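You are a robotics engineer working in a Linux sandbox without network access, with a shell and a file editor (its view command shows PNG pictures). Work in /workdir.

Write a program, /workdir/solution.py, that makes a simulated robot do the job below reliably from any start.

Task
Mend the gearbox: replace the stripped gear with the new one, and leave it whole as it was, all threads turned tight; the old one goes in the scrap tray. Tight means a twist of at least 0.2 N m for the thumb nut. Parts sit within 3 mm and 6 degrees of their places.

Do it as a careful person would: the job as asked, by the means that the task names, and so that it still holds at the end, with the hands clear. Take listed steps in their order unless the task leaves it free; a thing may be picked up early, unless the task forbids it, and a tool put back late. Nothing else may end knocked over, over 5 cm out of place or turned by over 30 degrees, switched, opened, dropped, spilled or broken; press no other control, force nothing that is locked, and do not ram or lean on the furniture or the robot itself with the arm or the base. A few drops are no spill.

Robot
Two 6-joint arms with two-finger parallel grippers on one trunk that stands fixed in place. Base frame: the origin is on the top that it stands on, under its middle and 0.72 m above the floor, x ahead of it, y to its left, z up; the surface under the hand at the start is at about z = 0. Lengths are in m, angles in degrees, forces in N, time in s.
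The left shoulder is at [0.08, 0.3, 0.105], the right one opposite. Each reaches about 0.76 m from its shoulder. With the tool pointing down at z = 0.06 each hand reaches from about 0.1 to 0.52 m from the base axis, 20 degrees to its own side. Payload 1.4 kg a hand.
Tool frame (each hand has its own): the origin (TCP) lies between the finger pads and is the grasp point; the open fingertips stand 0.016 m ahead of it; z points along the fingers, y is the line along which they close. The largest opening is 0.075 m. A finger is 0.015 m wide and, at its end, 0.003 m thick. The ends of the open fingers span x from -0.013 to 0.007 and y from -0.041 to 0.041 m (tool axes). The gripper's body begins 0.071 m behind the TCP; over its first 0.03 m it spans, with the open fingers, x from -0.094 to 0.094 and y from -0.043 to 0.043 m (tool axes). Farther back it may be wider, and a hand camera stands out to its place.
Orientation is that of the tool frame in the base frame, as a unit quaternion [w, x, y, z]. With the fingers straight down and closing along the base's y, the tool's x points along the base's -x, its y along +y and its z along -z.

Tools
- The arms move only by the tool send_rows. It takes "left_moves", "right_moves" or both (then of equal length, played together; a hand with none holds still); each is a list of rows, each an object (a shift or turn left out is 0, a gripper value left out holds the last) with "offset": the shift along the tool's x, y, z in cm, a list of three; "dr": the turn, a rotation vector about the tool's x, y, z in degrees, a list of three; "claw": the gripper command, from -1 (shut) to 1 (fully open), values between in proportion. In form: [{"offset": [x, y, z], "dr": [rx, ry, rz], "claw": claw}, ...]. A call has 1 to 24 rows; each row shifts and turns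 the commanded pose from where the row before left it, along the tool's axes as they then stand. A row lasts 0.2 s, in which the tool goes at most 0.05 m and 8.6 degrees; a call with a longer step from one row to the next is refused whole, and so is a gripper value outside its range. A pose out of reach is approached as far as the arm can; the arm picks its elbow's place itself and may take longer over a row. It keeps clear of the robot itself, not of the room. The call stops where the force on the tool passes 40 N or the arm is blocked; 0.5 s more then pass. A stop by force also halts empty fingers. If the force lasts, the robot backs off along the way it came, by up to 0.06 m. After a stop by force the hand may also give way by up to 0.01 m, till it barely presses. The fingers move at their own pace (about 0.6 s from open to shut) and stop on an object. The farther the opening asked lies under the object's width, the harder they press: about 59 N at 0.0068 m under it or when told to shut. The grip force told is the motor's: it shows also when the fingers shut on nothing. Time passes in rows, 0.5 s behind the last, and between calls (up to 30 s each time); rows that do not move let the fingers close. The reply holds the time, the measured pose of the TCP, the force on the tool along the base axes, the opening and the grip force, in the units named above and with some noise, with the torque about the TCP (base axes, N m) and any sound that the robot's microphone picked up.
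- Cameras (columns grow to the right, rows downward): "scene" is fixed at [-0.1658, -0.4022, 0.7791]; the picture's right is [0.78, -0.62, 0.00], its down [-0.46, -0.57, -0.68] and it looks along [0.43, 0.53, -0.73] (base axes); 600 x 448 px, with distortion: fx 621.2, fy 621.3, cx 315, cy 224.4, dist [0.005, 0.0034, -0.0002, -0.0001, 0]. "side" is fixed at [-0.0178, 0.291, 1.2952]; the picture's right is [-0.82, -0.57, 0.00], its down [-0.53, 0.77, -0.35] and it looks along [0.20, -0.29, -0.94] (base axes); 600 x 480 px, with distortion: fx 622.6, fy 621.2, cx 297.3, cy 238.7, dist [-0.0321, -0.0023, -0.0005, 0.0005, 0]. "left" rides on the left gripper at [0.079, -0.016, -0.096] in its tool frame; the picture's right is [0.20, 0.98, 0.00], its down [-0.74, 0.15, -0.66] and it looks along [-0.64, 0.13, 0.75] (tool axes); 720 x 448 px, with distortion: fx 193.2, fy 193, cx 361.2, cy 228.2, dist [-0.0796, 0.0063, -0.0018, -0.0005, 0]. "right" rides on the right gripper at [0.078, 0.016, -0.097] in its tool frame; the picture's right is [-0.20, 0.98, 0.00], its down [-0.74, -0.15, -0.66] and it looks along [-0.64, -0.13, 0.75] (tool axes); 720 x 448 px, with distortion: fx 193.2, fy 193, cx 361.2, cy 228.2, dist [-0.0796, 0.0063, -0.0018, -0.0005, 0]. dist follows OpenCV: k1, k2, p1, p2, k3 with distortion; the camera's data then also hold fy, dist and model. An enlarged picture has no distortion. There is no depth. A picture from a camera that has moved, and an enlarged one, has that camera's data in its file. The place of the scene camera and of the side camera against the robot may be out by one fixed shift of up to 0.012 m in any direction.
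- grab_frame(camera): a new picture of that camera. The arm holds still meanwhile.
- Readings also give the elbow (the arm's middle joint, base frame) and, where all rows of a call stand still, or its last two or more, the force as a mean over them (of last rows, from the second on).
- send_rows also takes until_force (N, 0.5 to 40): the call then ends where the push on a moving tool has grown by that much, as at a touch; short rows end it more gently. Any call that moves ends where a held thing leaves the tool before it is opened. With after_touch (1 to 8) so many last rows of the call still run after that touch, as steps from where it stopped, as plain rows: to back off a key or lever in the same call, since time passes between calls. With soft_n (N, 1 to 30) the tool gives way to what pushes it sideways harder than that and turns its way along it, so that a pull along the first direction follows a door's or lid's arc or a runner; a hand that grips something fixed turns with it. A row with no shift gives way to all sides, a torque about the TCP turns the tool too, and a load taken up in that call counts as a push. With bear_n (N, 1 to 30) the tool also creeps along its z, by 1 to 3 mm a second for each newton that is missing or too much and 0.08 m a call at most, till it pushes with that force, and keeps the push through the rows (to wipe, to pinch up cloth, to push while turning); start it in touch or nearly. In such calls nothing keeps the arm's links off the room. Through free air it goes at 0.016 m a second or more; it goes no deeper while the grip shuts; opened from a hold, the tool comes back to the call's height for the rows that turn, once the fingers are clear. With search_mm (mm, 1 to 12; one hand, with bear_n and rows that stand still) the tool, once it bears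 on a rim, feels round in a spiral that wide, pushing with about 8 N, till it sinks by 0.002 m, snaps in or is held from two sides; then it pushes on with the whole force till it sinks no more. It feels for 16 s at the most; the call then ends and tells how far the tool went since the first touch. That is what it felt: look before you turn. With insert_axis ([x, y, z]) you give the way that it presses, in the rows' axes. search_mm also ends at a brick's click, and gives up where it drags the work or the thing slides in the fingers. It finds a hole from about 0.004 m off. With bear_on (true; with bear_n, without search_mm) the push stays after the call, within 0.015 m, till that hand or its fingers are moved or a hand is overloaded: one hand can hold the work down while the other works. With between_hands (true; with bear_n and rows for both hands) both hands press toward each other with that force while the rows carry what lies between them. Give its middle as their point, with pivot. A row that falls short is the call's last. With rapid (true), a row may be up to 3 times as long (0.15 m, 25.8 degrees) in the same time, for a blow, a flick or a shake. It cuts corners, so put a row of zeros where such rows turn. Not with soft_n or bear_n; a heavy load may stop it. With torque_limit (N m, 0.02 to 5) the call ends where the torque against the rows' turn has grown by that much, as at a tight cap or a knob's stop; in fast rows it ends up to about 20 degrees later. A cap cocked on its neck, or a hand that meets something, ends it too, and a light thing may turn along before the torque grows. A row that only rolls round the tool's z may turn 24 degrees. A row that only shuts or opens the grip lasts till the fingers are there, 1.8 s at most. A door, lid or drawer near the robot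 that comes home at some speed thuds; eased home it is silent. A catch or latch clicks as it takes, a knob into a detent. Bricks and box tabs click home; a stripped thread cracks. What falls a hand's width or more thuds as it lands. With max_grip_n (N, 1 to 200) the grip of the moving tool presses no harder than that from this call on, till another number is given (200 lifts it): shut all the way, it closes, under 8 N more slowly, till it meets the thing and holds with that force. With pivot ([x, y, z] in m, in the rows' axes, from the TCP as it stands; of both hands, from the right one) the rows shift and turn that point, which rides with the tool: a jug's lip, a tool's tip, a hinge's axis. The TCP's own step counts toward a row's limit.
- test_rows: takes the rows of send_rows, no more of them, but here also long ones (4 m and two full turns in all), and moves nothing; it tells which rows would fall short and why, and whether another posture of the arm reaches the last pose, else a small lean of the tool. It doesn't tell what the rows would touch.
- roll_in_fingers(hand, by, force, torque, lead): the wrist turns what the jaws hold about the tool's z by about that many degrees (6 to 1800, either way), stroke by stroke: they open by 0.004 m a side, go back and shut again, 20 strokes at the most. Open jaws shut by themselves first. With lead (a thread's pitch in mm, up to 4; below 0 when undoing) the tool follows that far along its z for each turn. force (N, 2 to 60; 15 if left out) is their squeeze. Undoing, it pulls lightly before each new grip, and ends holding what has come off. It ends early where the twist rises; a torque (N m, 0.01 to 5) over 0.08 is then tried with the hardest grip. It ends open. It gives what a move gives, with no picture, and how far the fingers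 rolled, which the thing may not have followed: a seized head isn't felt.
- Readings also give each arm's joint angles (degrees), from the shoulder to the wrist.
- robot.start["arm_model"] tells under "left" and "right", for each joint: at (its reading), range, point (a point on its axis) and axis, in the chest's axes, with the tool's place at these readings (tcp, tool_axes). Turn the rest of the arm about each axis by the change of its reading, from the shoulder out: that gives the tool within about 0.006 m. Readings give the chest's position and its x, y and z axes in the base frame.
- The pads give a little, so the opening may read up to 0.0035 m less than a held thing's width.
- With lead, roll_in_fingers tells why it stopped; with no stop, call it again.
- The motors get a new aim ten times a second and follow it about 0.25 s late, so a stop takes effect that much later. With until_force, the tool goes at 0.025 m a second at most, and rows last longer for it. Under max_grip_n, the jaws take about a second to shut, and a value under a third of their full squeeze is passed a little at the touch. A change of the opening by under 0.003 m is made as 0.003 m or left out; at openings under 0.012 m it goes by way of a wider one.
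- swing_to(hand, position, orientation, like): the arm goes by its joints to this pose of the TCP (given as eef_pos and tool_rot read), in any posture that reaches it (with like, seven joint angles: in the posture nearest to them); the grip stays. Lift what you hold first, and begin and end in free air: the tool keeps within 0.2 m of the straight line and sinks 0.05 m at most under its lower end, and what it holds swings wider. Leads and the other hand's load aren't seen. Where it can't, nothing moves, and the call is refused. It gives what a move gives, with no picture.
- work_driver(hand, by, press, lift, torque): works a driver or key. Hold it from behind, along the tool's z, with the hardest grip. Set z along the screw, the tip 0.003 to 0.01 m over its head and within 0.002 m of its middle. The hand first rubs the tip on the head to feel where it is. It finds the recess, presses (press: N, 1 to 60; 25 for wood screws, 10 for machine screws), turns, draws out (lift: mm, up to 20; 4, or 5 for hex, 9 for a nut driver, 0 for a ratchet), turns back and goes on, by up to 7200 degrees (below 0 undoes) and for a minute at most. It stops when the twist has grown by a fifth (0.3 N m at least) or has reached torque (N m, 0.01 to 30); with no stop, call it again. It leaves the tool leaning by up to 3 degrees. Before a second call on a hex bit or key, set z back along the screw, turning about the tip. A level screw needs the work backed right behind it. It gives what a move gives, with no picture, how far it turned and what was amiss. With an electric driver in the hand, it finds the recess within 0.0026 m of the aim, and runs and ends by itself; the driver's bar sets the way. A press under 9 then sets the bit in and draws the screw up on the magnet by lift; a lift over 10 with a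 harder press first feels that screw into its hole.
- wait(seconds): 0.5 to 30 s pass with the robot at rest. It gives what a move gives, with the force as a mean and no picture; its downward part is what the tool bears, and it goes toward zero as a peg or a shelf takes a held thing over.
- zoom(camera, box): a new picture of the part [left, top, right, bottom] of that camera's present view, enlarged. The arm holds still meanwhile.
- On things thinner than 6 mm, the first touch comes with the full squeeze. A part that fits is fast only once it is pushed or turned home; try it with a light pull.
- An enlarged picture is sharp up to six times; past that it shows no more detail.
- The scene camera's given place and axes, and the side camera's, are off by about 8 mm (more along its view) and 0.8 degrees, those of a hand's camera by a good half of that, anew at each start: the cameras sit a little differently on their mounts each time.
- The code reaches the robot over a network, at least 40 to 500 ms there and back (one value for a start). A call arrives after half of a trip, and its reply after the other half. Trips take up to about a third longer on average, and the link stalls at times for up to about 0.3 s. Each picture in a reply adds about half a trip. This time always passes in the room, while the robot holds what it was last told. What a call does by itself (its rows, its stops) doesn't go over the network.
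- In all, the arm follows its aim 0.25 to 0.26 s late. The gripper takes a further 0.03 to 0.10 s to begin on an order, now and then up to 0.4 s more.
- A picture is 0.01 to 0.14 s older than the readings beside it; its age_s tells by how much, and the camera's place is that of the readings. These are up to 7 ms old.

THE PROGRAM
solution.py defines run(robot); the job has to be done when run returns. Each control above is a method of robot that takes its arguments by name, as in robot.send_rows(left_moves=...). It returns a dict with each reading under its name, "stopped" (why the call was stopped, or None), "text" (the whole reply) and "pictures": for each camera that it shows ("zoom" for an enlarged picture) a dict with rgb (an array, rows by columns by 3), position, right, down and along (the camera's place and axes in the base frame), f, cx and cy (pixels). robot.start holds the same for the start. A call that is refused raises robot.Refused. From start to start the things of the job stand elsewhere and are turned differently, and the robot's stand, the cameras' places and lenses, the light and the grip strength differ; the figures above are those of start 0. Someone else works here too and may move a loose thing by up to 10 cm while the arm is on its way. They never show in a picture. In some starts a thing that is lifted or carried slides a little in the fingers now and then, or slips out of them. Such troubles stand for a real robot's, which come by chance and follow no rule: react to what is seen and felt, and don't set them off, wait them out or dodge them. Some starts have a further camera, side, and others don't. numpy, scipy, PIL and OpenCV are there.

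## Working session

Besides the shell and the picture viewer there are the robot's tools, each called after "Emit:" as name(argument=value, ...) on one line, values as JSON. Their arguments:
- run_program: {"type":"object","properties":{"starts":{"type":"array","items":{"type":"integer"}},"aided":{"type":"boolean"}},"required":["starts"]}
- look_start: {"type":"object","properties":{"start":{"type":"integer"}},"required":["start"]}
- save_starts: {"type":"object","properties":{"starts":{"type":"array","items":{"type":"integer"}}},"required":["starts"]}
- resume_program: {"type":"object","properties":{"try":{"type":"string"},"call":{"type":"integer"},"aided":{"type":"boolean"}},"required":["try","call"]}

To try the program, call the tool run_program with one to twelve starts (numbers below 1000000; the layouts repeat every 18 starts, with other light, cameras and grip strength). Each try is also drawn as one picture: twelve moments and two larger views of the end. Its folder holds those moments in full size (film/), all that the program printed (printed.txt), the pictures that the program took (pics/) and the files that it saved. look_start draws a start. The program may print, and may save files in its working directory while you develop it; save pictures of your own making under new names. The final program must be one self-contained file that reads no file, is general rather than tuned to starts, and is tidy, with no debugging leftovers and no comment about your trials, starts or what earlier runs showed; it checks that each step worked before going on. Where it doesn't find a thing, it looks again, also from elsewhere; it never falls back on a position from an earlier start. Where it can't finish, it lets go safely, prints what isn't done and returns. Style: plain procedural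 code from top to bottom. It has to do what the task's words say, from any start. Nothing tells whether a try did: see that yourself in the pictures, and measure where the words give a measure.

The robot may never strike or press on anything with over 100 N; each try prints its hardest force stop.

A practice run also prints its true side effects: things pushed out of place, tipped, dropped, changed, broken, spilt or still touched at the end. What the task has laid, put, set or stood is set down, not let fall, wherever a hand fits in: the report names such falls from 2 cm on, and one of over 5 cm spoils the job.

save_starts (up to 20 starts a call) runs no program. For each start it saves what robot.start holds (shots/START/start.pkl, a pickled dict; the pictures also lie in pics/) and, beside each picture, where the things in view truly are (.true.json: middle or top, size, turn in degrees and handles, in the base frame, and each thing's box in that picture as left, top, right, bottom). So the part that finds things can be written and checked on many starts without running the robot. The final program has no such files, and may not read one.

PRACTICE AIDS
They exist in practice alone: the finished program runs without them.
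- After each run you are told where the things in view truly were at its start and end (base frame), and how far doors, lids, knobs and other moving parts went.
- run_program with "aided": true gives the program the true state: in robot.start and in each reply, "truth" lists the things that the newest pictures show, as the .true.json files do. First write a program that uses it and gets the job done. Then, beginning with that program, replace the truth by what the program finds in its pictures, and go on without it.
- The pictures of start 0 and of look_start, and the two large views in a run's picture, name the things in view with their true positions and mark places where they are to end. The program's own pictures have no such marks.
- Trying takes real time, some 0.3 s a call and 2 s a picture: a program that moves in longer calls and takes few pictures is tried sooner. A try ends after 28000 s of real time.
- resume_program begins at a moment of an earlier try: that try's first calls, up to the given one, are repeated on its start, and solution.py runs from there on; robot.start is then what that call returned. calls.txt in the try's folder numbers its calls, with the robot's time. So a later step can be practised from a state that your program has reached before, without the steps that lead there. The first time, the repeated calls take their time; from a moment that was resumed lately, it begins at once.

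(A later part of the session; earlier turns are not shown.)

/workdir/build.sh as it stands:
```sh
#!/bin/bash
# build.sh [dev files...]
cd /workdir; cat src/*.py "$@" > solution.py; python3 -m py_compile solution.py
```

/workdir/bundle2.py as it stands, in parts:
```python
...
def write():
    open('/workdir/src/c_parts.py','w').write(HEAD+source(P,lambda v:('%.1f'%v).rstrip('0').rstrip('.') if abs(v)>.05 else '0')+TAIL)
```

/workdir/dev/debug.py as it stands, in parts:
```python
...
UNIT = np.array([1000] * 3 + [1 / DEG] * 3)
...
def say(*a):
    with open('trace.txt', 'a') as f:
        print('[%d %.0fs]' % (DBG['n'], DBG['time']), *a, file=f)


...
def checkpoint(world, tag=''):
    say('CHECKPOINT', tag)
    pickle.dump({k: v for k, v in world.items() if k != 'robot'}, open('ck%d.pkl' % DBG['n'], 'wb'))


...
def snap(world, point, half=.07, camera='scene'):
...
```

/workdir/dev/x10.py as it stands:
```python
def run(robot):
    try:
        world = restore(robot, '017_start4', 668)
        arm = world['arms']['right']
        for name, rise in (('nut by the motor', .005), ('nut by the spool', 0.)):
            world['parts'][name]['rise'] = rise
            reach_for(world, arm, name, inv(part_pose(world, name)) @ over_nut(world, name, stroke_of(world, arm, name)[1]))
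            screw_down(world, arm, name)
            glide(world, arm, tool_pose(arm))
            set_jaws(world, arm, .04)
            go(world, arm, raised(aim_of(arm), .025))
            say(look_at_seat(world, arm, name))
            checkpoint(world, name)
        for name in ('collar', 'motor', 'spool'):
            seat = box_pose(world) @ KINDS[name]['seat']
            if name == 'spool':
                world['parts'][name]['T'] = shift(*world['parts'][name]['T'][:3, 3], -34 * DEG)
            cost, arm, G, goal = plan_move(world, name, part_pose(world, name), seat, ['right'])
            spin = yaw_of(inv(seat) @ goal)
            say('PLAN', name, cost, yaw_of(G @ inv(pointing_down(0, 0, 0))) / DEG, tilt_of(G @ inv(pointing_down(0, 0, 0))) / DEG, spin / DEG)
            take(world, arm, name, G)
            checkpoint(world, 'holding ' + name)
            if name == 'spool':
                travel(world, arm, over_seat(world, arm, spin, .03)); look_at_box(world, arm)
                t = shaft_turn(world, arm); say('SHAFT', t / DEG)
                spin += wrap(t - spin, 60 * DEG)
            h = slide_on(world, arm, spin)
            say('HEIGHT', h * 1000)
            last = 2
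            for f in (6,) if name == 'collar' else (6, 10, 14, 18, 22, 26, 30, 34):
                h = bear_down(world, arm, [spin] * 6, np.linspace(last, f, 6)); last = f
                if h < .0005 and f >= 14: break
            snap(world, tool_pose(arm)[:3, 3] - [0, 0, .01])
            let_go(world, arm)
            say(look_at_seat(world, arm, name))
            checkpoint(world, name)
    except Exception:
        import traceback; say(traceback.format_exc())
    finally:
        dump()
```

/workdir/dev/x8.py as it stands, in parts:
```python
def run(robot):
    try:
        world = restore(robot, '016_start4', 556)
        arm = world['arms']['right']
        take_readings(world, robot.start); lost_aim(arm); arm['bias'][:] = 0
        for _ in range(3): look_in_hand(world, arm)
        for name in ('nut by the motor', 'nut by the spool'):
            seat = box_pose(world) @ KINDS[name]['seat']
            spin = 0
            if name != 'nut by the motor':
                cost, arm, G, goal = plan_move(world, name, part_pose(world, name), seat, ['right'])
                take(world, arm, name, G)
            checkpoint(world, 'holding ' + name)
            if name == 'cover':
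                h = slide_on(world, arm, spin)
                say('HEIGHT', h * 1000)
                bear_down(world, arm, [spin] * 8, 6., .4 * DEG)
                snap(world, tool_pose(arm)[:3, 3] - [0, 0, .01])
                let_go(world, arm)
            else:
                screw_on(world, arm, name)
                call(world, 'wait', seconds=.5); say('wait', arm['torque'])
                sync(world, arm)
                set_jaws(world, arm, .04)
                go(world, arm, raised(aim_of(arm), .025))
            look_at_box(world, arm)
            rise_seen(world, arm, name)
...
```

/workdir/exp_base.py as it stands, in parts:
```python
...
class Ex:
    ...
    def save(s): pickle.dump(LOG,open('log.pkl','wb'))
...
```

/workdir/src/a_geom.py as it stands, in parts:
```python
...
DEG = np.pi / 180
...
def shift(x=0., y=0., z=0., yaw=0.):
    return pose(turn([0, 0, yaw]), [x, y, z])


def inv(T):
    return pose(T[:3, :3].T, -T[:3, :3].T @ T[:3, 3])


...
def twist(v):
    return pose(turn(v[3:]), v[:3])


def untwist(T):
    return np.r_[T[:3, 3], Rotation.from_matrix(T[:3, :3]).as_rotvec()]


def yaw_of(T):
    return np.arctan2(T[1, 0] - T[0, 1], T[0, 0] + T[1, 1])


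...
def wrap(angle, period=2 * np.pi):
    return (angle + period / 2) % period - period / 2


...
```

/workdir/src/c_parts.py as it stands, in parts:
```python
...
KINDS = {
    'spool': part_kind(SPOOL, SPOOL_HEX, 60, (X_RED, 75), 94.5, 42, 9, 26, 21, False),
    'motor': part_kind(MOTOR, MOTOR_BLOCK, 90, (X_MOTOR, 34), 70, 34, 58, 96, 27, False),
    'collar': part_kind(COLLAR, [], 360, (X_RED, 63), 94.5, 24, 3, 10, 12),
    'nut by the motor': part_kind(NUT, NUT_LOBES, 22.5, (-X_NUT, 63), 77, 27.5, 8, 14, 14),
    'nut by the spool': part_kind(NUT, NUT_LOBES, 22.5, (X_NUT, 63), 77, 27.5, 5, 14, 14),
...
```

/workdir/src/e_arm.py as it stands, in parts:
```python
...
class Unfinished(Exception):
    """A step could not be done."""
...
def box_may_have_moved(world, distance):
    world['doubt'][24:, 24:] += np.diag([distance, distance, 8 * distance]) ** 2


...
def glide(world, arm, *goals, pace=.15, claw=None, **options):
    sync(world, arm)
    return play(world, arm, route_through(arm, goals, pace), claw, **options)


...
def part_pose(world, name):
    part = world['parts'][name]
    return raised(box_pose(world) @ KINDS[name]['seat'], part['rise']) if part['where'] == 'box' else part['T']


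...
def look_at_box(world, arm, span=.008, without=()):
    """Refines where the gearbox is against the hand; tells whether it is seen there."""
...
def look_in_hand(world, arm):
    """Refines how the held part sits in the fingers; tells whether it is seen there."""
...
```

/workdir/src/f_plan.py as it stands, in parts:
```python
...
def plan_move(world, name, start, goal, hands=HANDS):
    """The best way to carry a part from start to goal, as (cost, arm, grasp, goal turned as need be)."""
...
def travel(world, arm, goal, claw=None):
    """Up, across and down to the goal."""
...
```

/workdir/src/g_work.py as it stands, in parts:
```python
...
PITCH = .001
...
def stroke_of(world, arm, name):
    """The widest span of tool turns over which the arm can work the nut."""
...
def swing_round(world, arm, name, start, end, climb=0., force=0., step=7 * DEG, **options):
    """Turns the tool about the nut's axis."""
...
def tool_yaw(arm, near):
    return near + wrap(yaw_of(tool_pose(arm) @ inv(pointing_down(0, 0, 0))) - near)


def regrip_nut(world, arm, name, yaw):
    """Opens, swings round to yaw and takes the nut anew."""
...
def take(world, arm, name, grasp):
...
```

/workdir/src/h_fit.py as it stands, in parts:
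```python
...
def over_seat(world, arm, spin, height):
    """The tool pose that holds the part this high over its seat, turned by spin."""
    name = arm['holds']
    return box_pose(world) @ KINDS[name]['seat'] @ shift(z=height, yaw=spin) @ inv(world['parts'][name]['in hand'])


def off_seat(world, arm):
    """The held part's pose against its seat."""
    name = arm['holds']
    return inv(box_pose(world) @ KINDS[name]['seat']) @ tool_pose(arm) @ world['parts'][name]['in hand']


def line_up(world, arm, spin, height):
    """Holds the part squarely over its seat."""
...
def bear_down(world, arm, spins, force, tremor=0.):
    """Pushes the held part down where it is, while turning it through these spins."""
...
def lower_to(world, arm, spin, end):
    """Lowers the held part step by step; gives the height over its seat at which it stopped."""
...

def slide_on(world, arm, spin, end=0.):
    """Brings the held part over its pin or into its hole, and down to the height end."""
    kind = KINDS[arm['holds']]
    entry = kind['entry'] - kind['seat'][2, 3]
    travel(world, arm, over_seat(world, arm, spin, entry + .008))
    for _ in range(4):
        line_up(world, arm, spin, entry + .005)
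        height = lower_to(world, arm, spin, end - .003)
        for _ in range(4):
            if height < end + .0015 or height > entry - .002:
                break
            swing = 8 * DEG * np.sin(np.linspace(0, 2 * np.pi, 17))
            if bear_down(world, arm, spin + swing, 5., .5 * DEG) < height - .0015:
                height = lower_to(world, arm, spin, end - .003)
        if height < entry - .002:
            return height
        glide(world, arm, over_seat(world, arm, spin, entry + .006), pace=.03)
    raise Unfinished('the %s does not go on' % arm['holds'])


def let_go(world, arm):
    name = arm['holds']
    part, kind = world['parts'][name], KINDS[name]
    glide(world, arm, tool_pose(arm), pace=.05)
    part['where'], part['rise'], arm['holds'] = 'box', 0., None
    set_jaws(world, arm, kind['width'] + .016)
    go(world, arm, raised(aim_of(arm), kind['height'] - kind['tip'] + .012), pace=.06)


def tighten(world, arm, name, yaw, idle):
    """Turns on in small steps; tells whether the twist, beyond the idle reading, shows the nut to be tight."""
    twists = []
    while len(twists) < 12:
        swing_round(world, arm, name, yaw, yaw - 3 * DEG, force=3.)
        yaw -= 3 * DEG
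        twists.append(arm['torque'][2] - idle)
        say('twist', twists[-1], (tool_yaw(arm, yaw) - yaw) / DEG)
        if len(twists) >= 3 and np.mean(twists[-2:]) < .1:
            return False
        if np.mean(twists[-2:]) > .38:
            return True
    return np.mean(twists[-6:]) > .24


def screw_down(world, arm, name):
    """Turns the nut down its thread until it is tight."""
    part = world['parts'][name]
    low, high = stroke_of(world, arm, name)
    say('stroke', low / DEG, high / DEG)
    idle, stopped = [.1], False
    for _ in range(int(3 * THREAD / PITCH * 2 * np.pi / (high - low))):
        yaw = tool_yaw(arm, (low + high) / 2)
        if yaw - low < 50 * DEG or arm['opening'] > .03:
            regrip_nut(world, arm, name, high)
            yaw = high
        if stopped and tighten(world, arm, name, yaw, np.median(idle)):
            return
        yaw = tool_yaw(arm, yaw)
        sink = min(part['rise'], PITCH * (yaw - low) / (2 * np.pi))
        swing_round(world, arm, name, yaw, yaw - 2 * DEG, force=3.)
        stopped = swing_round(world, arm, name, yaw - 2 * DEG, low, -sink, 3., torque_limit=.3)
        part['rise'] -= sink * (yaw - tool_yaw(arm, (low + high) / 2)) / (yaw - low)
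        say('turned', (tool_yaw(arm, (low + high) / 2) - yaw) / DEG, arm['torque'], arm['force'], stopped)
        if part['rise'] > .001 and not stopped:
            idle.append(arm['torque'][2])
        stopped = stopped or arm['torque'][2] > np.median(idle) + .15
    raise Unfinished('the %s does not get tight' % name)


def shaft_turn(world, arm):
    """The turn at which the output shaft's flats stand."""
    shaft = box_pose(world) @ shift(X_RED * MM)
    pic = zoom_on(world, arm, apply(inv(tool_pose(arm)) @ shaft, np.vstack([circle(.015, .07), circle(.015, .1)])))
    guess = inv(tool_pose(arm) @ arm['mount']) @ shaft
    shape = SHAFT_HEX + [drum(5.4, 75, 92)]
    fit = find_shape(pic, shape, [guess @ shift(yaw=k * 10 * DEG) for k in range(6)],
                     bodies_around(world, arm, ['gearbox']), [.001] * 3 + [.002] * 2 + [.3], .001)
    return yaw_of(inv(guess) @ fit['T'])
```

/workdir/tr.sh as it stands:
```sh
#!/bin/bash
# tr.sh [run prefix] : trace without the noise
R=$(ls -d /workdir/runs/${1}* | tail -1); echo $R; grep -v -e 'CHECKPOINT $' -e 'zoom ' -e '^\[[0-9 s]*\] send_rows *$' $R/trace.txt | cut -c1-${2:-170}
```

```bash
cd /workdir && ./tr.sh 020 170 | grep -v -e 'fit look_at_seat' | tail -62
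```

```text
[702 1209s] turned -243.89246609805969 [-0.05  0.    0.09] [2.4 1.1 4.1] False
[705 1214s]   fit look_at_box p705 share 0.78 good 516 [-0.6   0.75  0.01  0.21  0.11 -0.14]
[706 1214s] rise nut by the motor 4.001027915974841 0.7377270947705594
[706 1214s] regrip [ 0.05  2.22  0.05 -0.05 -0.49 -0.05]
[711 1227s] turned -243.75095037649166 [-0.09 -0.02  0.06] [-0.2  0.8  1.7] False
[714 1231s]   fit look_at_box p714 share 0.78 good 514 [-0.03  1.5   0.27  0.31 -0.    0.1 ]
[715 1231s] rise nut by the motor 3.327200047946982 0.7458551311123907
[715 1231s] regrip [-0.07  1.24  0.71  0.04 -0.4  -0.18]
[719 1244s] turned -243.96511021706883 [-0.11  0.04  0.01] [0.5 2.6 4. ] False
[722 1248s]   fit look_at_box p722 share 0.78 good 514 [-0.23  1.03 -0.03  0.19  0.03  0.05]
[723 1248s] rise nut by the motor 2.746967128653313 0.7451126942842029
[723 1248s] regrip [ 0.19  2.46  0.87  0.06 -0.33 -0.05]
[728 1262s] turned -243.93778724309067 [-0.14  0.05  0.1 ] [1.9 2.5 3.2] False
[731 1266s]   fit look_at_box p731 share 0.78 good 513 [-0.17  1.15  0.12  0.23  0.05  0.01]
[732 1266s] rise nut by the motor 2.0020454104086456 0.7293245366826454
[732 1266s] regrip [ 0.74  1.57 -0.42  0.16 -0.15 -0.07]
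[737 1279s] turned -243.62887115067733 [-0.29  0.32  0.07] [3.1 3.3 4.3] False
[740 1284s]   fit look_at_box p740 share 0.78 good 507 [-0.36  0.7   0.04  0.23  0.03  0.08]
[741 1284s] rise nut by the motor 1.4905325923152135 0.680493787213026
[741 1284s] regrip [-0.7   0.17 -0.19  0.08 -0.36 -0.04]
[745 1296s] turned -244.36148166034528 [-0.07  0.25  0.08] [0.9 0.6 1.4] False
[748 1300s]   fit look_at_box p748 share 0.77 good 507 [ 0.28  0.81  0.1   0.21 -0.06 -0.08]
[749 1300s] rise nut by the motor 0.7635416568582826 0.7226972758512659
[749 1300s] regrip [-1.89  2.51 -0.15  0.24 -0.25 -0.13]
[754 1313s] send_rows stopped in row 11 (right hand): the torque grew by the amount asked; the commanded pose is now the measured on stopped in row 11 (right hand): the t
[754 1313s] turned -227.43965348306583 [-0.03  0.28 -0.09] [ 0.4 -0.4 -0.3] True
[758 1318s]   fit look_at_box p758 share 0.79 good 513 [-0.06  0.83  0.22  0.22 -0.03  0.2 ]
[759 1318s] rise nut by the motor 0.20407433765616545 0.7293634841206611
[759 1318s] regrip [ 0.29 -2.6  -0.26 -0.39  0.46 -0.24]
[762 1323s] twist 0.16 1.9433033691429251
[763 1324s] twist 0.32 2.6148185451736445
[764 1325s] twist 0.37 2.8184450740377014
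[765 1326s] twist 0.37 3.257261055752818
[766 1327s] twist 0.43 3.629786736314054
[770 1330s]   fit look_at_box p770 share 0.79 good 499 [-1.2   0.11  0.64  0.39 -0.18  0.21]
[771 1330s] rise nut by the motor 0.11143513180306153 0.7838035108269625
[771 1330s] True
[771 1330s] CHECKPOINT nut by the motor
[774 1335s]   fit look_at_box p774 share 0.80 good 443 [ 0.91 -2.19 -1.14 -0.54  0.02 -0.22]
[774 1335s] reach nut by the spool 0.021 [ 0.34 -3.95 -4.75  0.89  0.33 -0.25]
[776 1336s]   fit look_at_box p776 share 0.85 good 442 [-0.25 -0.28 -0.31 -0.11  0.11 -0.16]
[776 1336s] reach nut by the spool 0.021 [ 1.22 -1.38 -0.74 -0.13 -0.15 -0.11]
[778 1338s]   fit look_at_box p778 share 0.86 good 275 [-1.36 -1.63 -0.55 -0.41  0.28  0.14]
[778 1338s] reach nut by the spool 0 [ 0.4  -0.06 -0.08 -0.18  0.1  -0.02]
[778 1338s] stroke -119.0637325495916 128.9362674504084
[781 1342s]   fit look_at_box p781 share 0.85 good 250 [-0.74  0.06 -0.05 -0.08 -0.09  0.08]
[782 1342s] rise nut by the spool -0.25324585276033373 0.7895557077553277
[782 1342s] regrip [-0.45  0.64  1.69 -0.1  -0.21  0.01]
[787 1355s] turned -243.2684813915253 [0.01 0.25 0.7 ] [7.  3.5 0.6] False
[790 1360s]   fit look_at_box p790 share 0.13 good 65 [-2.71  1.74  0.75  1.87  1.6  -0.35]
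[790 1360s]   fit look_at_box p790 share 0.23 good 72 [ 11.41  25.94 -12.98   0.24  -0.68  -7.26]
[790 1360s] Traceback (most recent call last):
  File "solution.py", line 1321, in run
    screw_down(world, arm, name)
    ~~~~~~~~~~^^^^^^^^^^^^^^^^^^
  File "solution.py", line 1193, in screw_down
    regrip_nut(world, arm, name, high)
    ~~~~~~~~~~^^^^^^^^^^^^^^^^^^^^^^^^
  File "solution.py", line 1017, in regrip_nut
    raise Missing(name)
<run_path>.Missing: nut by the spool
```

View /workdir/runs/020_start4/film.png

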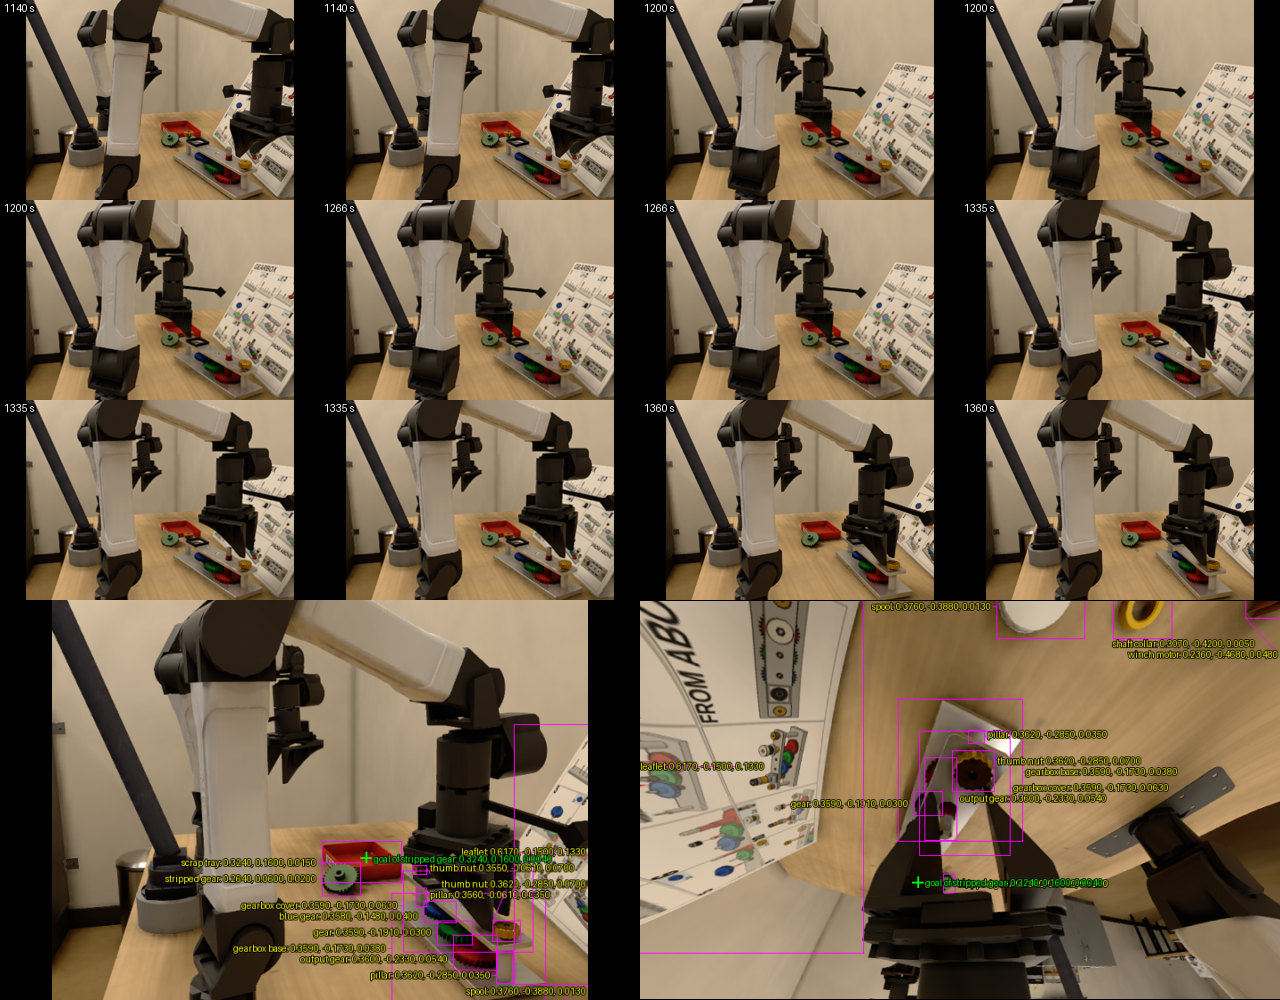

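```bash
cd /workdir && python3 - <<'E'
import json,glob
for f in sorted(glob.glob('shots/4/**/*.true.json',recursive=True)):
    d=json.load(open(f)); L=d if isinstance(d,list) else d.get('things',d)
    for t in L:
        if 'leaflet' in str(t.get('name')): print(f,t)
E
ls runs/020_start4/film; python3 - <<'E'
from PIL import Image
import glob
fs=sorted(glob.glob('/workdir/runs/020_start4/film/*'))
ims=[Image.open(f) for f in fs]; print([i.size for i in ims])
M=Image.new('RGB',(ims[0].width*2,ims[0].height*2))
for k,i in enumerate((0,7,9,11)): M.paste(ims[i],((k%2)*ims[0].width,(k//2)*ims[0].height))
M.save('/workdir/v/m.png')
E
```

```text
00_1140s.png
01_1140s.png
02_1200s.png
03_1200s.png
04_1200s.png
05_1266s.png
06_1266s.png
07_1335s.png
08_1335s.png
09_1335s.png
10_1360s.png
11_1360s.png
[(640, 400), (640, 400), (640, 400), (640, 400), (640, 400), (640, 400), (640, 400), (640, 400), (640, 400), (640, 400), (640, 400), (640, 400)]
```

View /workdir/v/m.png

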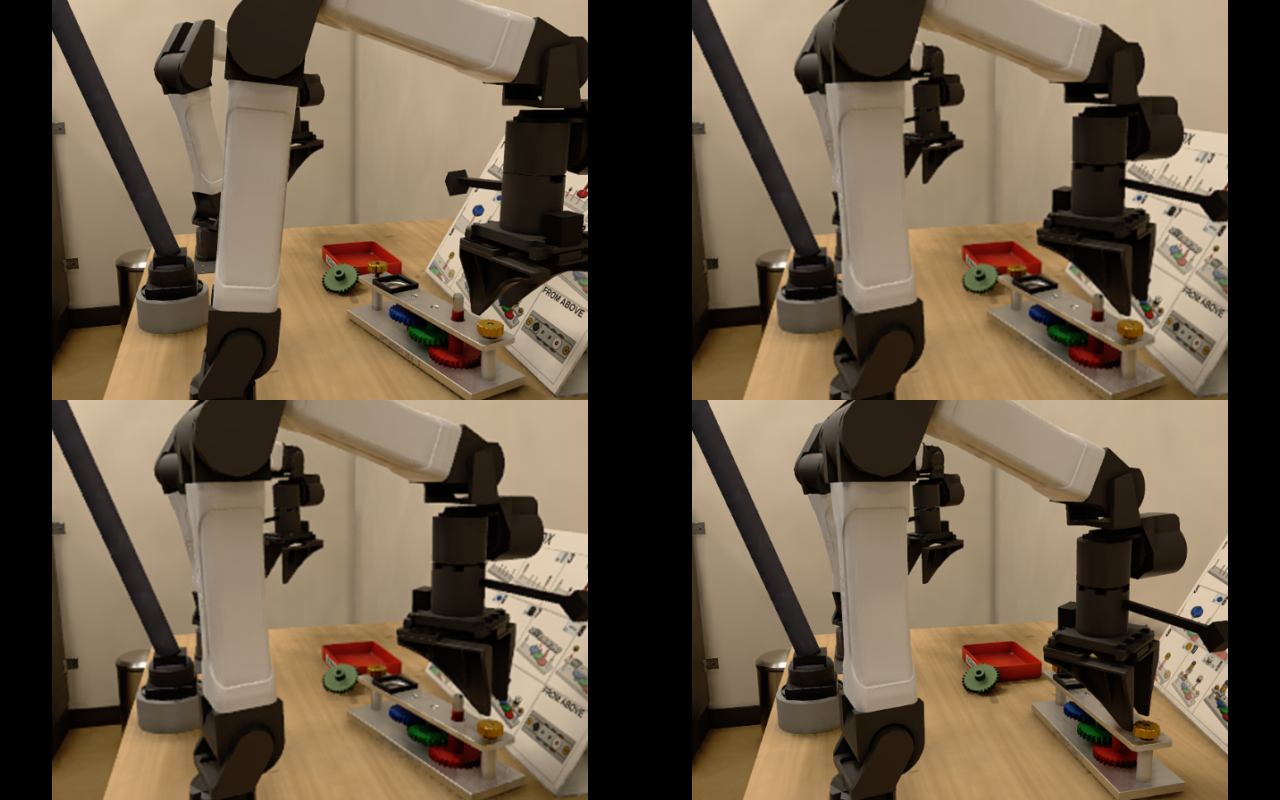

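```bash
cd /workdir
python3 - <<'E'
p='/workdir/src/h_fit.py'; s=open(p).read()
a=s.index("def tighten"); b=s.index("def shaft_turn")
s=s[:a]+'''def screw_down(world, arm, name):
    """Runs the nut down its thread in long strokes, then tightens it in short ones that feel the twist."""
    part = world['parts'][name]
    low, high = stroke_of(world, arm, name)
    say('stroke', low / DEG, high / DEG)
    idle, twists, yaw = [.07], [], low
    for _ in range(70):
        if yaw - low < 16 * DEG:
            regrip_nut(world, arm, name, high)
            yaw, box_yaw = high, world['state'][26]
        free = 2 * np.pi * (part['rise'] - .0006) / PITCH
        snug = bool(twists) and max(twists[-2:]) > .1
        step = min(yaw - low, max(free, 3 * DEG if snug else 14 * DEG))
        sink = PITCH * step / (2 * np.pi)
        stopped = False
        if step > 15 * DEG:
            swing_round(world, arm, name, yaw, yaw - DEG, force=3.)
            stopped = swing_round(world, arm, name, yaw - DEG, yaw - step, -sink, 3., torque_limit=.3)
            idle += [] if stopped else [arm['torque'][2]]
        else:
            swing_round(world, arm, name, yaw, yaw - step, -sink, 3.)
            twists.append(arm['torque'][2] - np.median(idle))
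        say('turned', step / DEG, (tool_yaw(arm, yaw - step) - yaw + step) / DEG, arm['torque'][2], stopped, twists[-1:])
        part['rise'] -= sink
        yaw = low if stopped else yaw - step
        if snug and step < 4 * DEG:
            box_may_have_moved(world, .002)
            dragged = not look_at_box(world, arm) or abs(wrap(world['state'][26] - box_yaw)) > 2.5 * DEG
            if np.mean(twists[-2:]) > (.26 if dragged else .38) or len(twists) > 7 and np.median(twists[-8:]) > .28:
                return
            if dragged:
                break
    raise Unfinished('the %s is not tight' % name)


'''+s[b:]
open(p,'w').write(s)
p='/workdir/dev/x10.py'; s=open(p).read()
s=s.replace("'017_start4', 668","'020_start4', 771").replace("('nut by the motor', .005), ('nut by the spool', 0.)","('nut by the spool', 0.),")
open(p,'w').write(s)
E
./build.sh dev/debug.py dev/x10.py
```

```text
(no output)
```

Emit:
resume_program(try="020_start4", call=771)

```text
start 4: the program ran to its end; ended at 1478 s after 97 calls; force stops 0; side effects: none; picture: runs/021_start4/film.png
truly, at the start (base frame, m): gearbox base middle [0.316, -0.17, 0.038], turned -76.0 degrees; output gear middle [0.331, -0.228, 0.054], turned -76.0 degrees; spacer middle [0.31, -0.146, 0.019], turned -76.0 degrees; gear middle [0.176, -0.063, 0.016], turned 59.0 degrees; blue gear middle [0.31, -0.146, 0.04], turned -76.0 degrees; pillar middle [0.289, -0.061, 0.035], turned -76.0 degrees; pillar middle [0.344, -0.279, 0.035], turned -76.0 degrees; gearbox cover middle [0.316, -0.17, 0.063], turned -76.0 degrees; shaft collar middle [0.331, -0.228, 0.068], turned -76.0 degrees; thumb nut middle [0.289, -0.061, 0.07], turned -76.0 degrees; thumb nut middle [0.344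, -0.279, 0.07], turned -76.0 degrees; winch motor middle [0.3, -0.105, 0.082], turned -76.0 degrees; spool middle [0.331, -0.228, 0.088], turned -76.0 degrees; stripped gear middle [0.321, -0.187, 0.03], turned -76.0 degrees; scrap tray top [0.324, 0.16, 0.004], turned -87.0 degrees; scrap tray middle [0.324, 0.16, 0.015], turned -87.0 degrees
truly, at the end (base frame, m): gearbox base middle [0.317, -0.17, 0.038], turned -74.0 degrees; output gear middle [0.333, -0.228, 0.054], turned -74.0 degrees; gear middle [0.321, -0.187, 0.03], turned -12.0 degrees; blue gear middle [0.31, -0.146, 0.04], turned -79.0 degrees; pillar middle [0.287, -0.062, 0.035], turned -74.0 degrees; pillar middle [0.347, -0.278, 0.035], turned -74.0 degrees; gearbox cover middle [0.317, -0.17, 0.063], turned -74.0 degrees; shaft collar middle [0.333, -0.227, 0.068], turned -75.0 degrees; thumb nut middle [0.286, -0.062, 0.07], turned -169.0 degrees; thumb nut middle [0.347, -0.278, 0.07], turned 86.0 degrees; winch motor middle [0.298, -0.101, 0.088], turned -74.0 degrees; spool middle [0.423, -0.416, 0.013], turned -33.0 degrees; stripped gear middle [0.264, 0.06, 0.02], turned -12.0 degrees; scrap tray top [0.324, 0.16, 0.004], turned -87.0 degrees; leaflet middle [0.515, -0.109, 0.133], turned -93.0 degrees; scrap tray middle [0.324, 0.16, 0.015], turned -87.0 degrees
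```

```bash
cd /workdir && ./tr.sh 021 150 | grep -v -e 'fit look_at_seat' -e 'fit look_at_box' | tail -82
```

```text
[782 1342s] rise nut by the spool -0.2756164803678074 0.8006937715751877
[782 1342s] regrip [ 0.16  0.88  0.91 -0.08  0.05  0.13]
[784 1346s] turned 14.0 2.37573976893223 0.56 False [np.float64(0.49000000000000005)]
[785 1347s] turned 3.0 3.0937765098290884 0.6 False [np.float64(0.53)]
[791 1351s] rise nut by the spool -0.46137480682215126 0.8342858841749036
[791 1351s] True
[791 1351s] CHECKPOINT nut by the spool
[791 1351s] PLAN collar 2.66905892357929 90.0 0.0 0.0
[794 1356s]   fit look_at_part:collar p794 share 0.67 good 91 [-1.71 -6.07  0.34 -0.06  0.33 -0.  ]
[794 1356s] reach collar 0.019 [-6.27  0.48  0.17  0.   -0.25  0.17]
[796 1357s]   fit look_at_part:collar p796 share 0.64 good 87 [-0.26 -0.38  0.19 -0.04  0.42 -0.  ]
[796 1357s] reach collar 0.019 [-1.96  2.29  3.05 -0.57 -0.4   0.41]
[799 1360s]   fit look_at_part:collar p799 share 0.59 good 80 [-0.3  -0.39 -0.06 -0.28  0.33 -0.  ]
[799 1360s] reach collar 0 [-0.82 -0.12  0.64  0.02 -0.08  0.14]
[801 1363s] lifted [ 0.1  -1.47 -0.63  0.06 -0.01  0.06] [ 0.6 -0.2 -1.7] 0.0229
[802 1363s]   fit look_in_hand:collar p802 share 0.60 good 57 [-0.34  0.46 -0.21 -0.    0.8  -0.  ]
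[802 1363s] CHECKPOINT holding collar
[806 1369s]   fit look_in_hand:collar p806 share 0.81 good 77 [ 0.05  0.17 -0.23  0.18 -0.07 -0.  ]
[806 1369s] line up collar [ 0.52  2.67 40.26  0.43 -0.49 -0.28]
[808 1374s] line up collar [-1.21  1.93 36.28  0.17  0.07  0.33]
[810 1379s] line up collar [ 0.58  0.3  36.4   0.05 -0.15 -0.04]
[811 1381s] lower 25.3976844434436 [-0.63 -0.51 26.27 -0.06 -0.13  0.08] [-1.1 -1.9  0.2]
[812 1382s] lower 15.265355114951342 [-0.08 -0.09 16.37  0.03  0.17 -0.13] [-0.1  0.4  1. ]
[813 1383s] lower 5.369784780415821 [-0.56 -0.15  6.58 -0.21  0.18 -0.04] [1.  0.8 1.5]
[814 1385s] lower -3.0 [-0.26 -0.73 -0.08 -0.22  0.2  -0.12] [0.6 0.3 4.4]
[814 1385s] HEIGHT -0.07557420132112483
[815 1387s] bear 6.0 [-0.79 -0.74 -0.27 -0.24  0.19 -0.11] [1.4 0.7 9.1]
[816 1387s]   snap scene
[821 1390s] rise collar 0.6854947337583128 0.8644048329295165
[821 1390s] True
[821 1390s] CHECKPOINT collar
[821 1390s] PLAN motor 2.711200605620636 80.0 0.0 0.0
[824 1397s]   fit look_at_part:motor p824 share 0.72 good 167 [-0.01 -6.62  0.09 -0.33  0.59  0.33]
[824 1397s] reach motor 0.05 [-7.33  0.89  0.    0.07 -0.33  0.31]
[826 1398s]   fit look_at_part:motor p826 share 0.75 good 171 [-0.3  -0.54 -0.17 -0.41  0.64  0.1 ]
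[826 1398s] reach motor 0.05 [ 0.37 -0.97  0.3  -0.11  0.06  0.43]
[828 1401s]   fit look_at_part:motor p828 share 0.77 good 175 [-0.36  0.5   0.23 -0.39  0.57  0.01]
[828 1401s] reach motor 0 [ 0.25  0.45 -2.13 -0.1   0.03  0.1 ]
[831 1405s] lifted [-0.74  3.01  3.97 -0.8  -0.31  0.04] [-0.1  0.2 -4.6] 0.0333
[832 1405s]   fit look_in_hand:motor p832 share 0.82 good 100 [ 0.07  0.35  0.06 -0.41  0.16  0.1 ]
[832 1405s] CHECKPOINT holding motor
[837 1413s]   fit look_in_hand:motor p837 share 0.77 good 93 [-0.03  0.17 -0.07  0.06 -0.    0.06]
[837 1413s] line up motor [ 3.4  -3.19 37.99 -0.59 -0.51  0.05]
[839 1418s] line up motor [ 0.06  1.18 37.8   0.04 -0.44  0.4 ]
[841 1422s] line up motor [ 0.85 -0.26 38.94 -0.24 -0.17 -0.02]
[843 1427s] line up motor [-0.11 -0.33 41.05 -0.06 -0.02 -0.37]
[844 1429s] lower 30.054304302746605 [-0.08 -0.57 29.42 -0.18 -0.14  0.02] [ 2.5  2.2 -1.8]
[845 1431s] lower 18.415578655434288 [ 0.16 -0.96 16.74 -0.34 -0.09  0.03] [ 1.3  1.4 -1.1]
[846 1432s] lower 5.741755823041591 [-0.54 -0.16  8.78  0.19  0.11  0.13] [3.6 2.2 0.7]
[847 1433s] lower -2.218925764482644 [-0.74 -0.03  8.07  0.93  0.4   0.13] [1.9 1.7 6.5]
[848 1437s] bear 5.0 [-0.8  -0.34  7.91  0.03  0.4  -0.72] [-1.8 -1.4  0.9]
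[849 1442s] bear 5.0 [-0.69 -0.49  7.89  0.16  0.09 -0.58] [-1.7 -2.   1.1]
[850 1446s] bear 5.0 [-0.46 -0.64  7.96  0.03  0.06 -0.73] [-0.5 -1.6  2.8]
[851 1450s] bear 5.0 [ 0.26 -1.32  7.89  0.1  -0.08 -0.9 ] [-3.3 -1.9 -0.8]
[851 1450s] HEIGHT 8.065990266560934
[852 1452s] bear 6.0 [ 1.26 -1.46  7.13 -0.03 -0.13 -0.51] [-0.6 -0.8  4.3]
[853 1454s] bear 10.0 [ 1.1  -1.36  6.69 -0.03 -0.12 -0.39] [-1.6 -1.1  9.3]
[854 1456s] bear 14.0 [ 1.08 -1.33  6.07  0.01 -0.21 -0.41] [-1.1 -0.8 13.9]
[855 1458s] bear 18.0 [ 1.56 -1.34  5.53 -0.03 -0.31 -0.34] [-1.3 -0.9 17.1]
[856 1460s] bear 22.0 [ 2.01 -1.23  4.96 -0.06 -0.33 -0.41] [-0.7 -0.4 21.3]
[857 1462s] bear 26.0 [ 2.5  -1.13  4.47 -0.04 -0.41 -0.43] [-1.2  0.3 25. ]
[858 1463s] bear 30.0 [ 3.27 -3.42  1.12 -0.78 -0.69 -0.42] [-1.3  1.3 29.3]
[859 1465s] bear 34.0 [ 2.56 -4.05 -0.54 -0.85 -0.84 -0.18] [-1.7 -0.2 31.2]
[860 1465s]   snap scene
[865 1470s] False
[865 1470s] CHECKPOINT motor
[865 1470s] PLAN spool 2.9293429857673807 90.0 0.0 0.0
[868 1478s]   fit look_at_part:spool p868 share 0.01 good 1 [0.18 0.26 0.11 0.07 0.02 1.49]
[868 1478s] Traceback (most recent call last):
  File "solution.py", line 1329, in run
    take(world, arm, name, G)
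    ~~~~^^^^^^^^^^^^^^^^^^^^^
  File "solution.py", line 1050, in take
    reach_for(world, arm, name, grasp)
    ~~~~~~~~~^^^^^^^^^^^^^^^^^^^^^^^^^
  File "solution.py", line 957, in reach_for
    sight(world, arm, name)
    ~~~~~^^^^^^^^^^^^^^^^^^
  File "solution.py", line 945, in sight
    raise Missing(name)
<run_path>.Missing: spool
```

```bash
cd /workdir && python3 show.py 021 837 843 860 865
```

```text
(no output)
```

View /workdir/v/m.png

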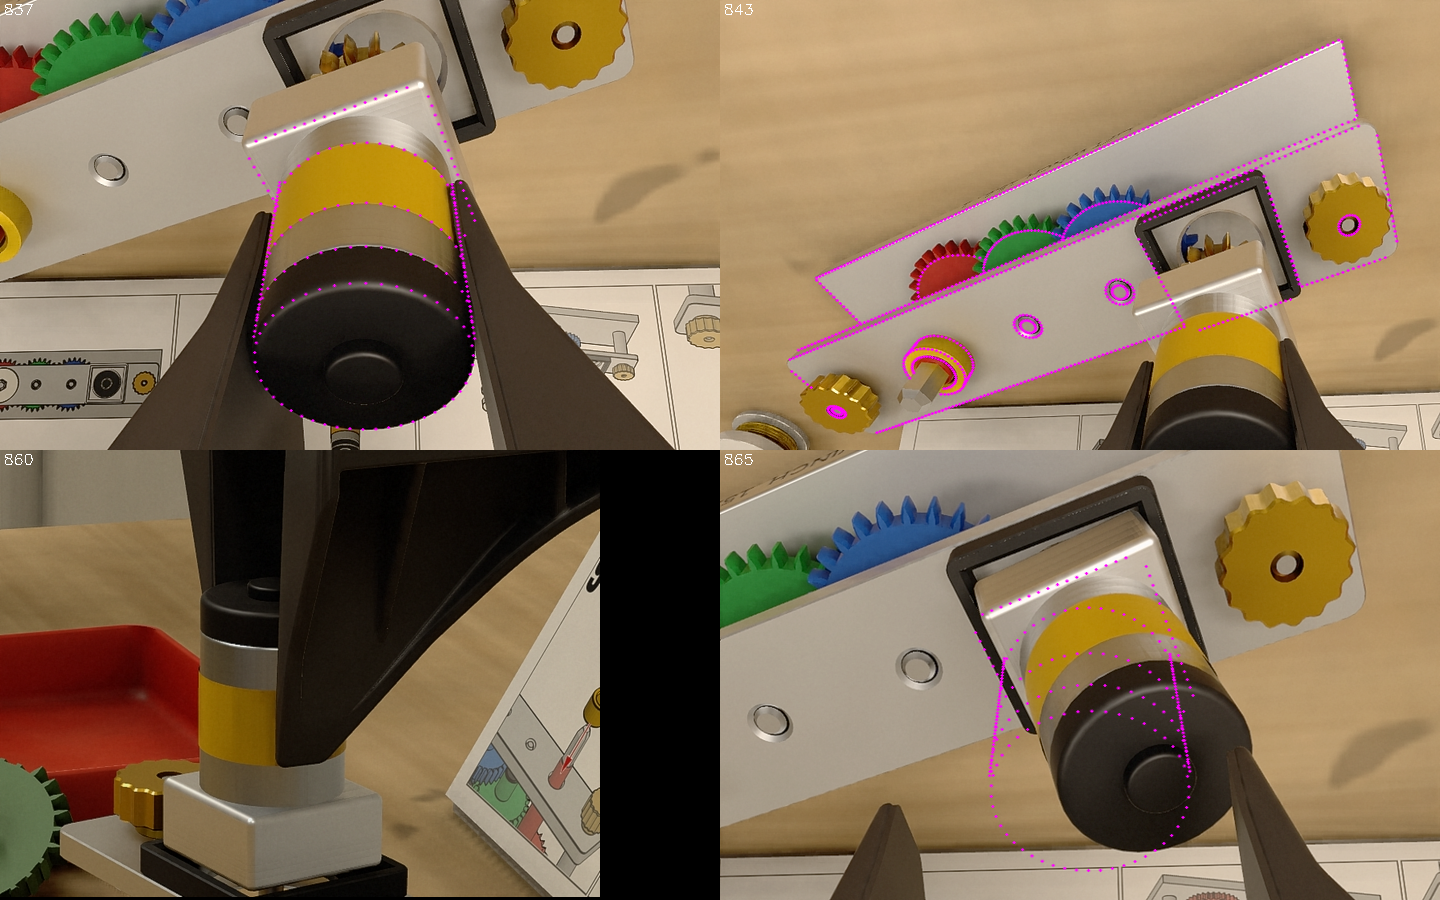

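```bash
cd /workdir
python3 - <<'E'
p='/workdir/src/h_fit.py'; s=open(p).read()
a=s.index("def slide_on"); b=s.index("def let_go")
s=s[:a]+'''def feel_for_mesh(world, arm, spin, swing):
    """Lifts the part off what it rests on, sets it down turned by swing and turns it back under a light push."""
    height = off_seat(world, arm)[2, 3]
    glide(world, arm, over_seat(world, arm, spin, height + .003), over_seat(world, arm, spin + swing, height + .003),
          over_seat(world, arm, spin + swing, height - .004), pace=.025)
    bear_down(world, arm, spin + swing * np.linspace(1, 0, 10), 4., .3 * DEG)


def slide_on(world, arm, spin, end=0., stiff=.0015):
    """Brings the held part over its pin or into its hole, and down to within stiff of the height end."""
    kind = KINDS[arm['holds']]
    entry = kind['entry'] - kind['seat'][2, 3]
    travel(world, arm, over_seat(world, arm, spin, entry + .008))
    for _ in range(4):
        line_up(world, arm, spin, entry + .005)
        height = lower_to(world, arm, spin, end - .003)
        for swing in np.array([7, -14, 22, -11, 7, 7, 7, 7]) * DEG:
            if height < end + stiff or height > entry - .002:
                break
            feel_for_mesh(world, arm, spin, swing)
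            height = lower_to(world, arm, spin, max(end - .003, height - .006))
        if height < end + stiff:
            return height
        glide(world, arm, over_seat(world, arm, spin, entry + .006), pace=.03)
    raise Unfinished('the %s does not go on' % arm['holds'])


'''+s[b:]
open(p,'w').write(s)
p='/workdir/dev/x10.py'; s=open(p).read()
s=s.replace("'020_start4', 771","'021_start4', 832").replace("(('nut by the spool', 0.),)","()").replace("('collar', 'motor', 'spool')","('motor', 'spool')")
a=s.index("            cost, arm, G"); b=s.index("            checkpoint(world, 'holding")
s=s[:a]+"""            spin = 0
            if name == 'spool':
                for p in ((.362, -.389), (.409, -.417)):
                    world['parts'][name]['T'] = shift(*p, 0, -34 * DEG)
                    cost, arm, G, goal = plan_move(world, name, part_pose(world, name), seat, ['right'])
                    spin = yaw_of(inv(seat) @ goal)
                    try:
                        take(world, arm, name, G); break
                    except Missing:
                        say('missing')
"""+s[b:]
s=s.replace("h = slide_on(world, arm, spin)","h = slide_on(world, arm, spin, 0, .0065 if name == 'motor' else .016)")
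s=s.replace("if h < .0005 and f >= 14: break","if h + .00013 * f < .0005 and f >= 14: break")
s=s.replace("            snap(world,","            bear_down(world, arm, [spin] * 4, np.linspace(last, 2, 4)); look_at_box(world, arm); look_in_hand(world, arm); say('seen', untwist(off_seat(world, arm)) * UNIT)\n            snap(world,")
open(p,'w').write(s)
E
./build.sh dev/debug.py dev/x10.py
```

```text
(no output)
```

Emit:
resume_program(try="021_start4", call=832)

```text
start 4: the program ran to its end; ended at 1517 s after 76 calls; force stops 0; side effects: none; picture: runs/022_start4/film.png
truly, at the start (base frame, m): gearbox base middle [0.316, -0.17, 0.038], turned -76.0 degrees; output gear middle [0.331, -0.228, 0.054], turned -76.0 degrees; spacer middle [0.31, -0.146, 0.019], turned -76.0 degrees; gear middle [0.176, -0.063, 0.016], turned 59.0 degrees; blue gear middle [0.31, -0.146, 0.04], turned -76.0 degrees; pillar middle [0.289, -0.061, 0.035], turned -76.0 degrees; pillar middle [0.344, -0.279, 0.035], turned -76.0 degrees; gearbox cover middle [0.316, -0.17, 0.063], turned -76.0 degrees; shaft collar middle [0.331, -0.228, 0.068], turned -76.0 degrees; thumb nut middle [0.289, -0.061, 0.07], turned -76.0 degrees; thumb nut middle [0.344, -0.279, 0.07], turned -76.0 degrees; winch motor middle [0.3, -0.105, 0.082], turned -76.0 degrees; spool middle [0.331, -0.228, 0.088], turned -76.0 degrees; stripped gear middle [0.321, -0.187, 0.03], turned -76.0 degrees; scrap tray top [0.324, 0.16, 0.004], turned -87.0 degrees; scrap tray middle [0.324, 0.16, 0.015], turned -87.0 degrees
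truly, at the end (base frame, m): gearbox base middle [0.317, -0.17, 0.038], turned -74.0 degrees; output gear middle [0.333, -0.228, 0.054], turned -74.0 degrees; gear middle [0.321, -0.187, 0.03], turned -12.0 degrees; blue gear middle [0.31, -0.146, 0.04], turned -84.0 degrees; spacer middle [0.321, -0.187, 0.05], turned -74.0 degrees; pillar middle [0.287, -0.062, 0.035], turned -74.0 degrees; pillar middle [0.347, -0.278, 0.035], turned -74.0 degrees; gearbox cover middle [0.317, -0.17, 0.063], turned -74.0 degrees; shaft collar middle [0.333, -0.228, 0.068], turned -74.0 degrees; thumb nut middle [0.286, -0.062, 0.07], turned -169.0 degrees; thumb nut middle [0.347, -0.278, 0.07], turned 86.0 degrees; winch motor middle [0.298, -0.105, 0.082], turned -75.0 degrees; spool middle [0.333, -0.229, 0.103], turned -105.0 degrees; stripped gear middle [0.264, 0.06, 0.02], turned -12.0 degrees; scrap tray top [0.324, 0.16, 0.004], turned -87.0 degrees; leaflet middle [0.515, -0.109, 0.133], turned -93.0 degrees
```

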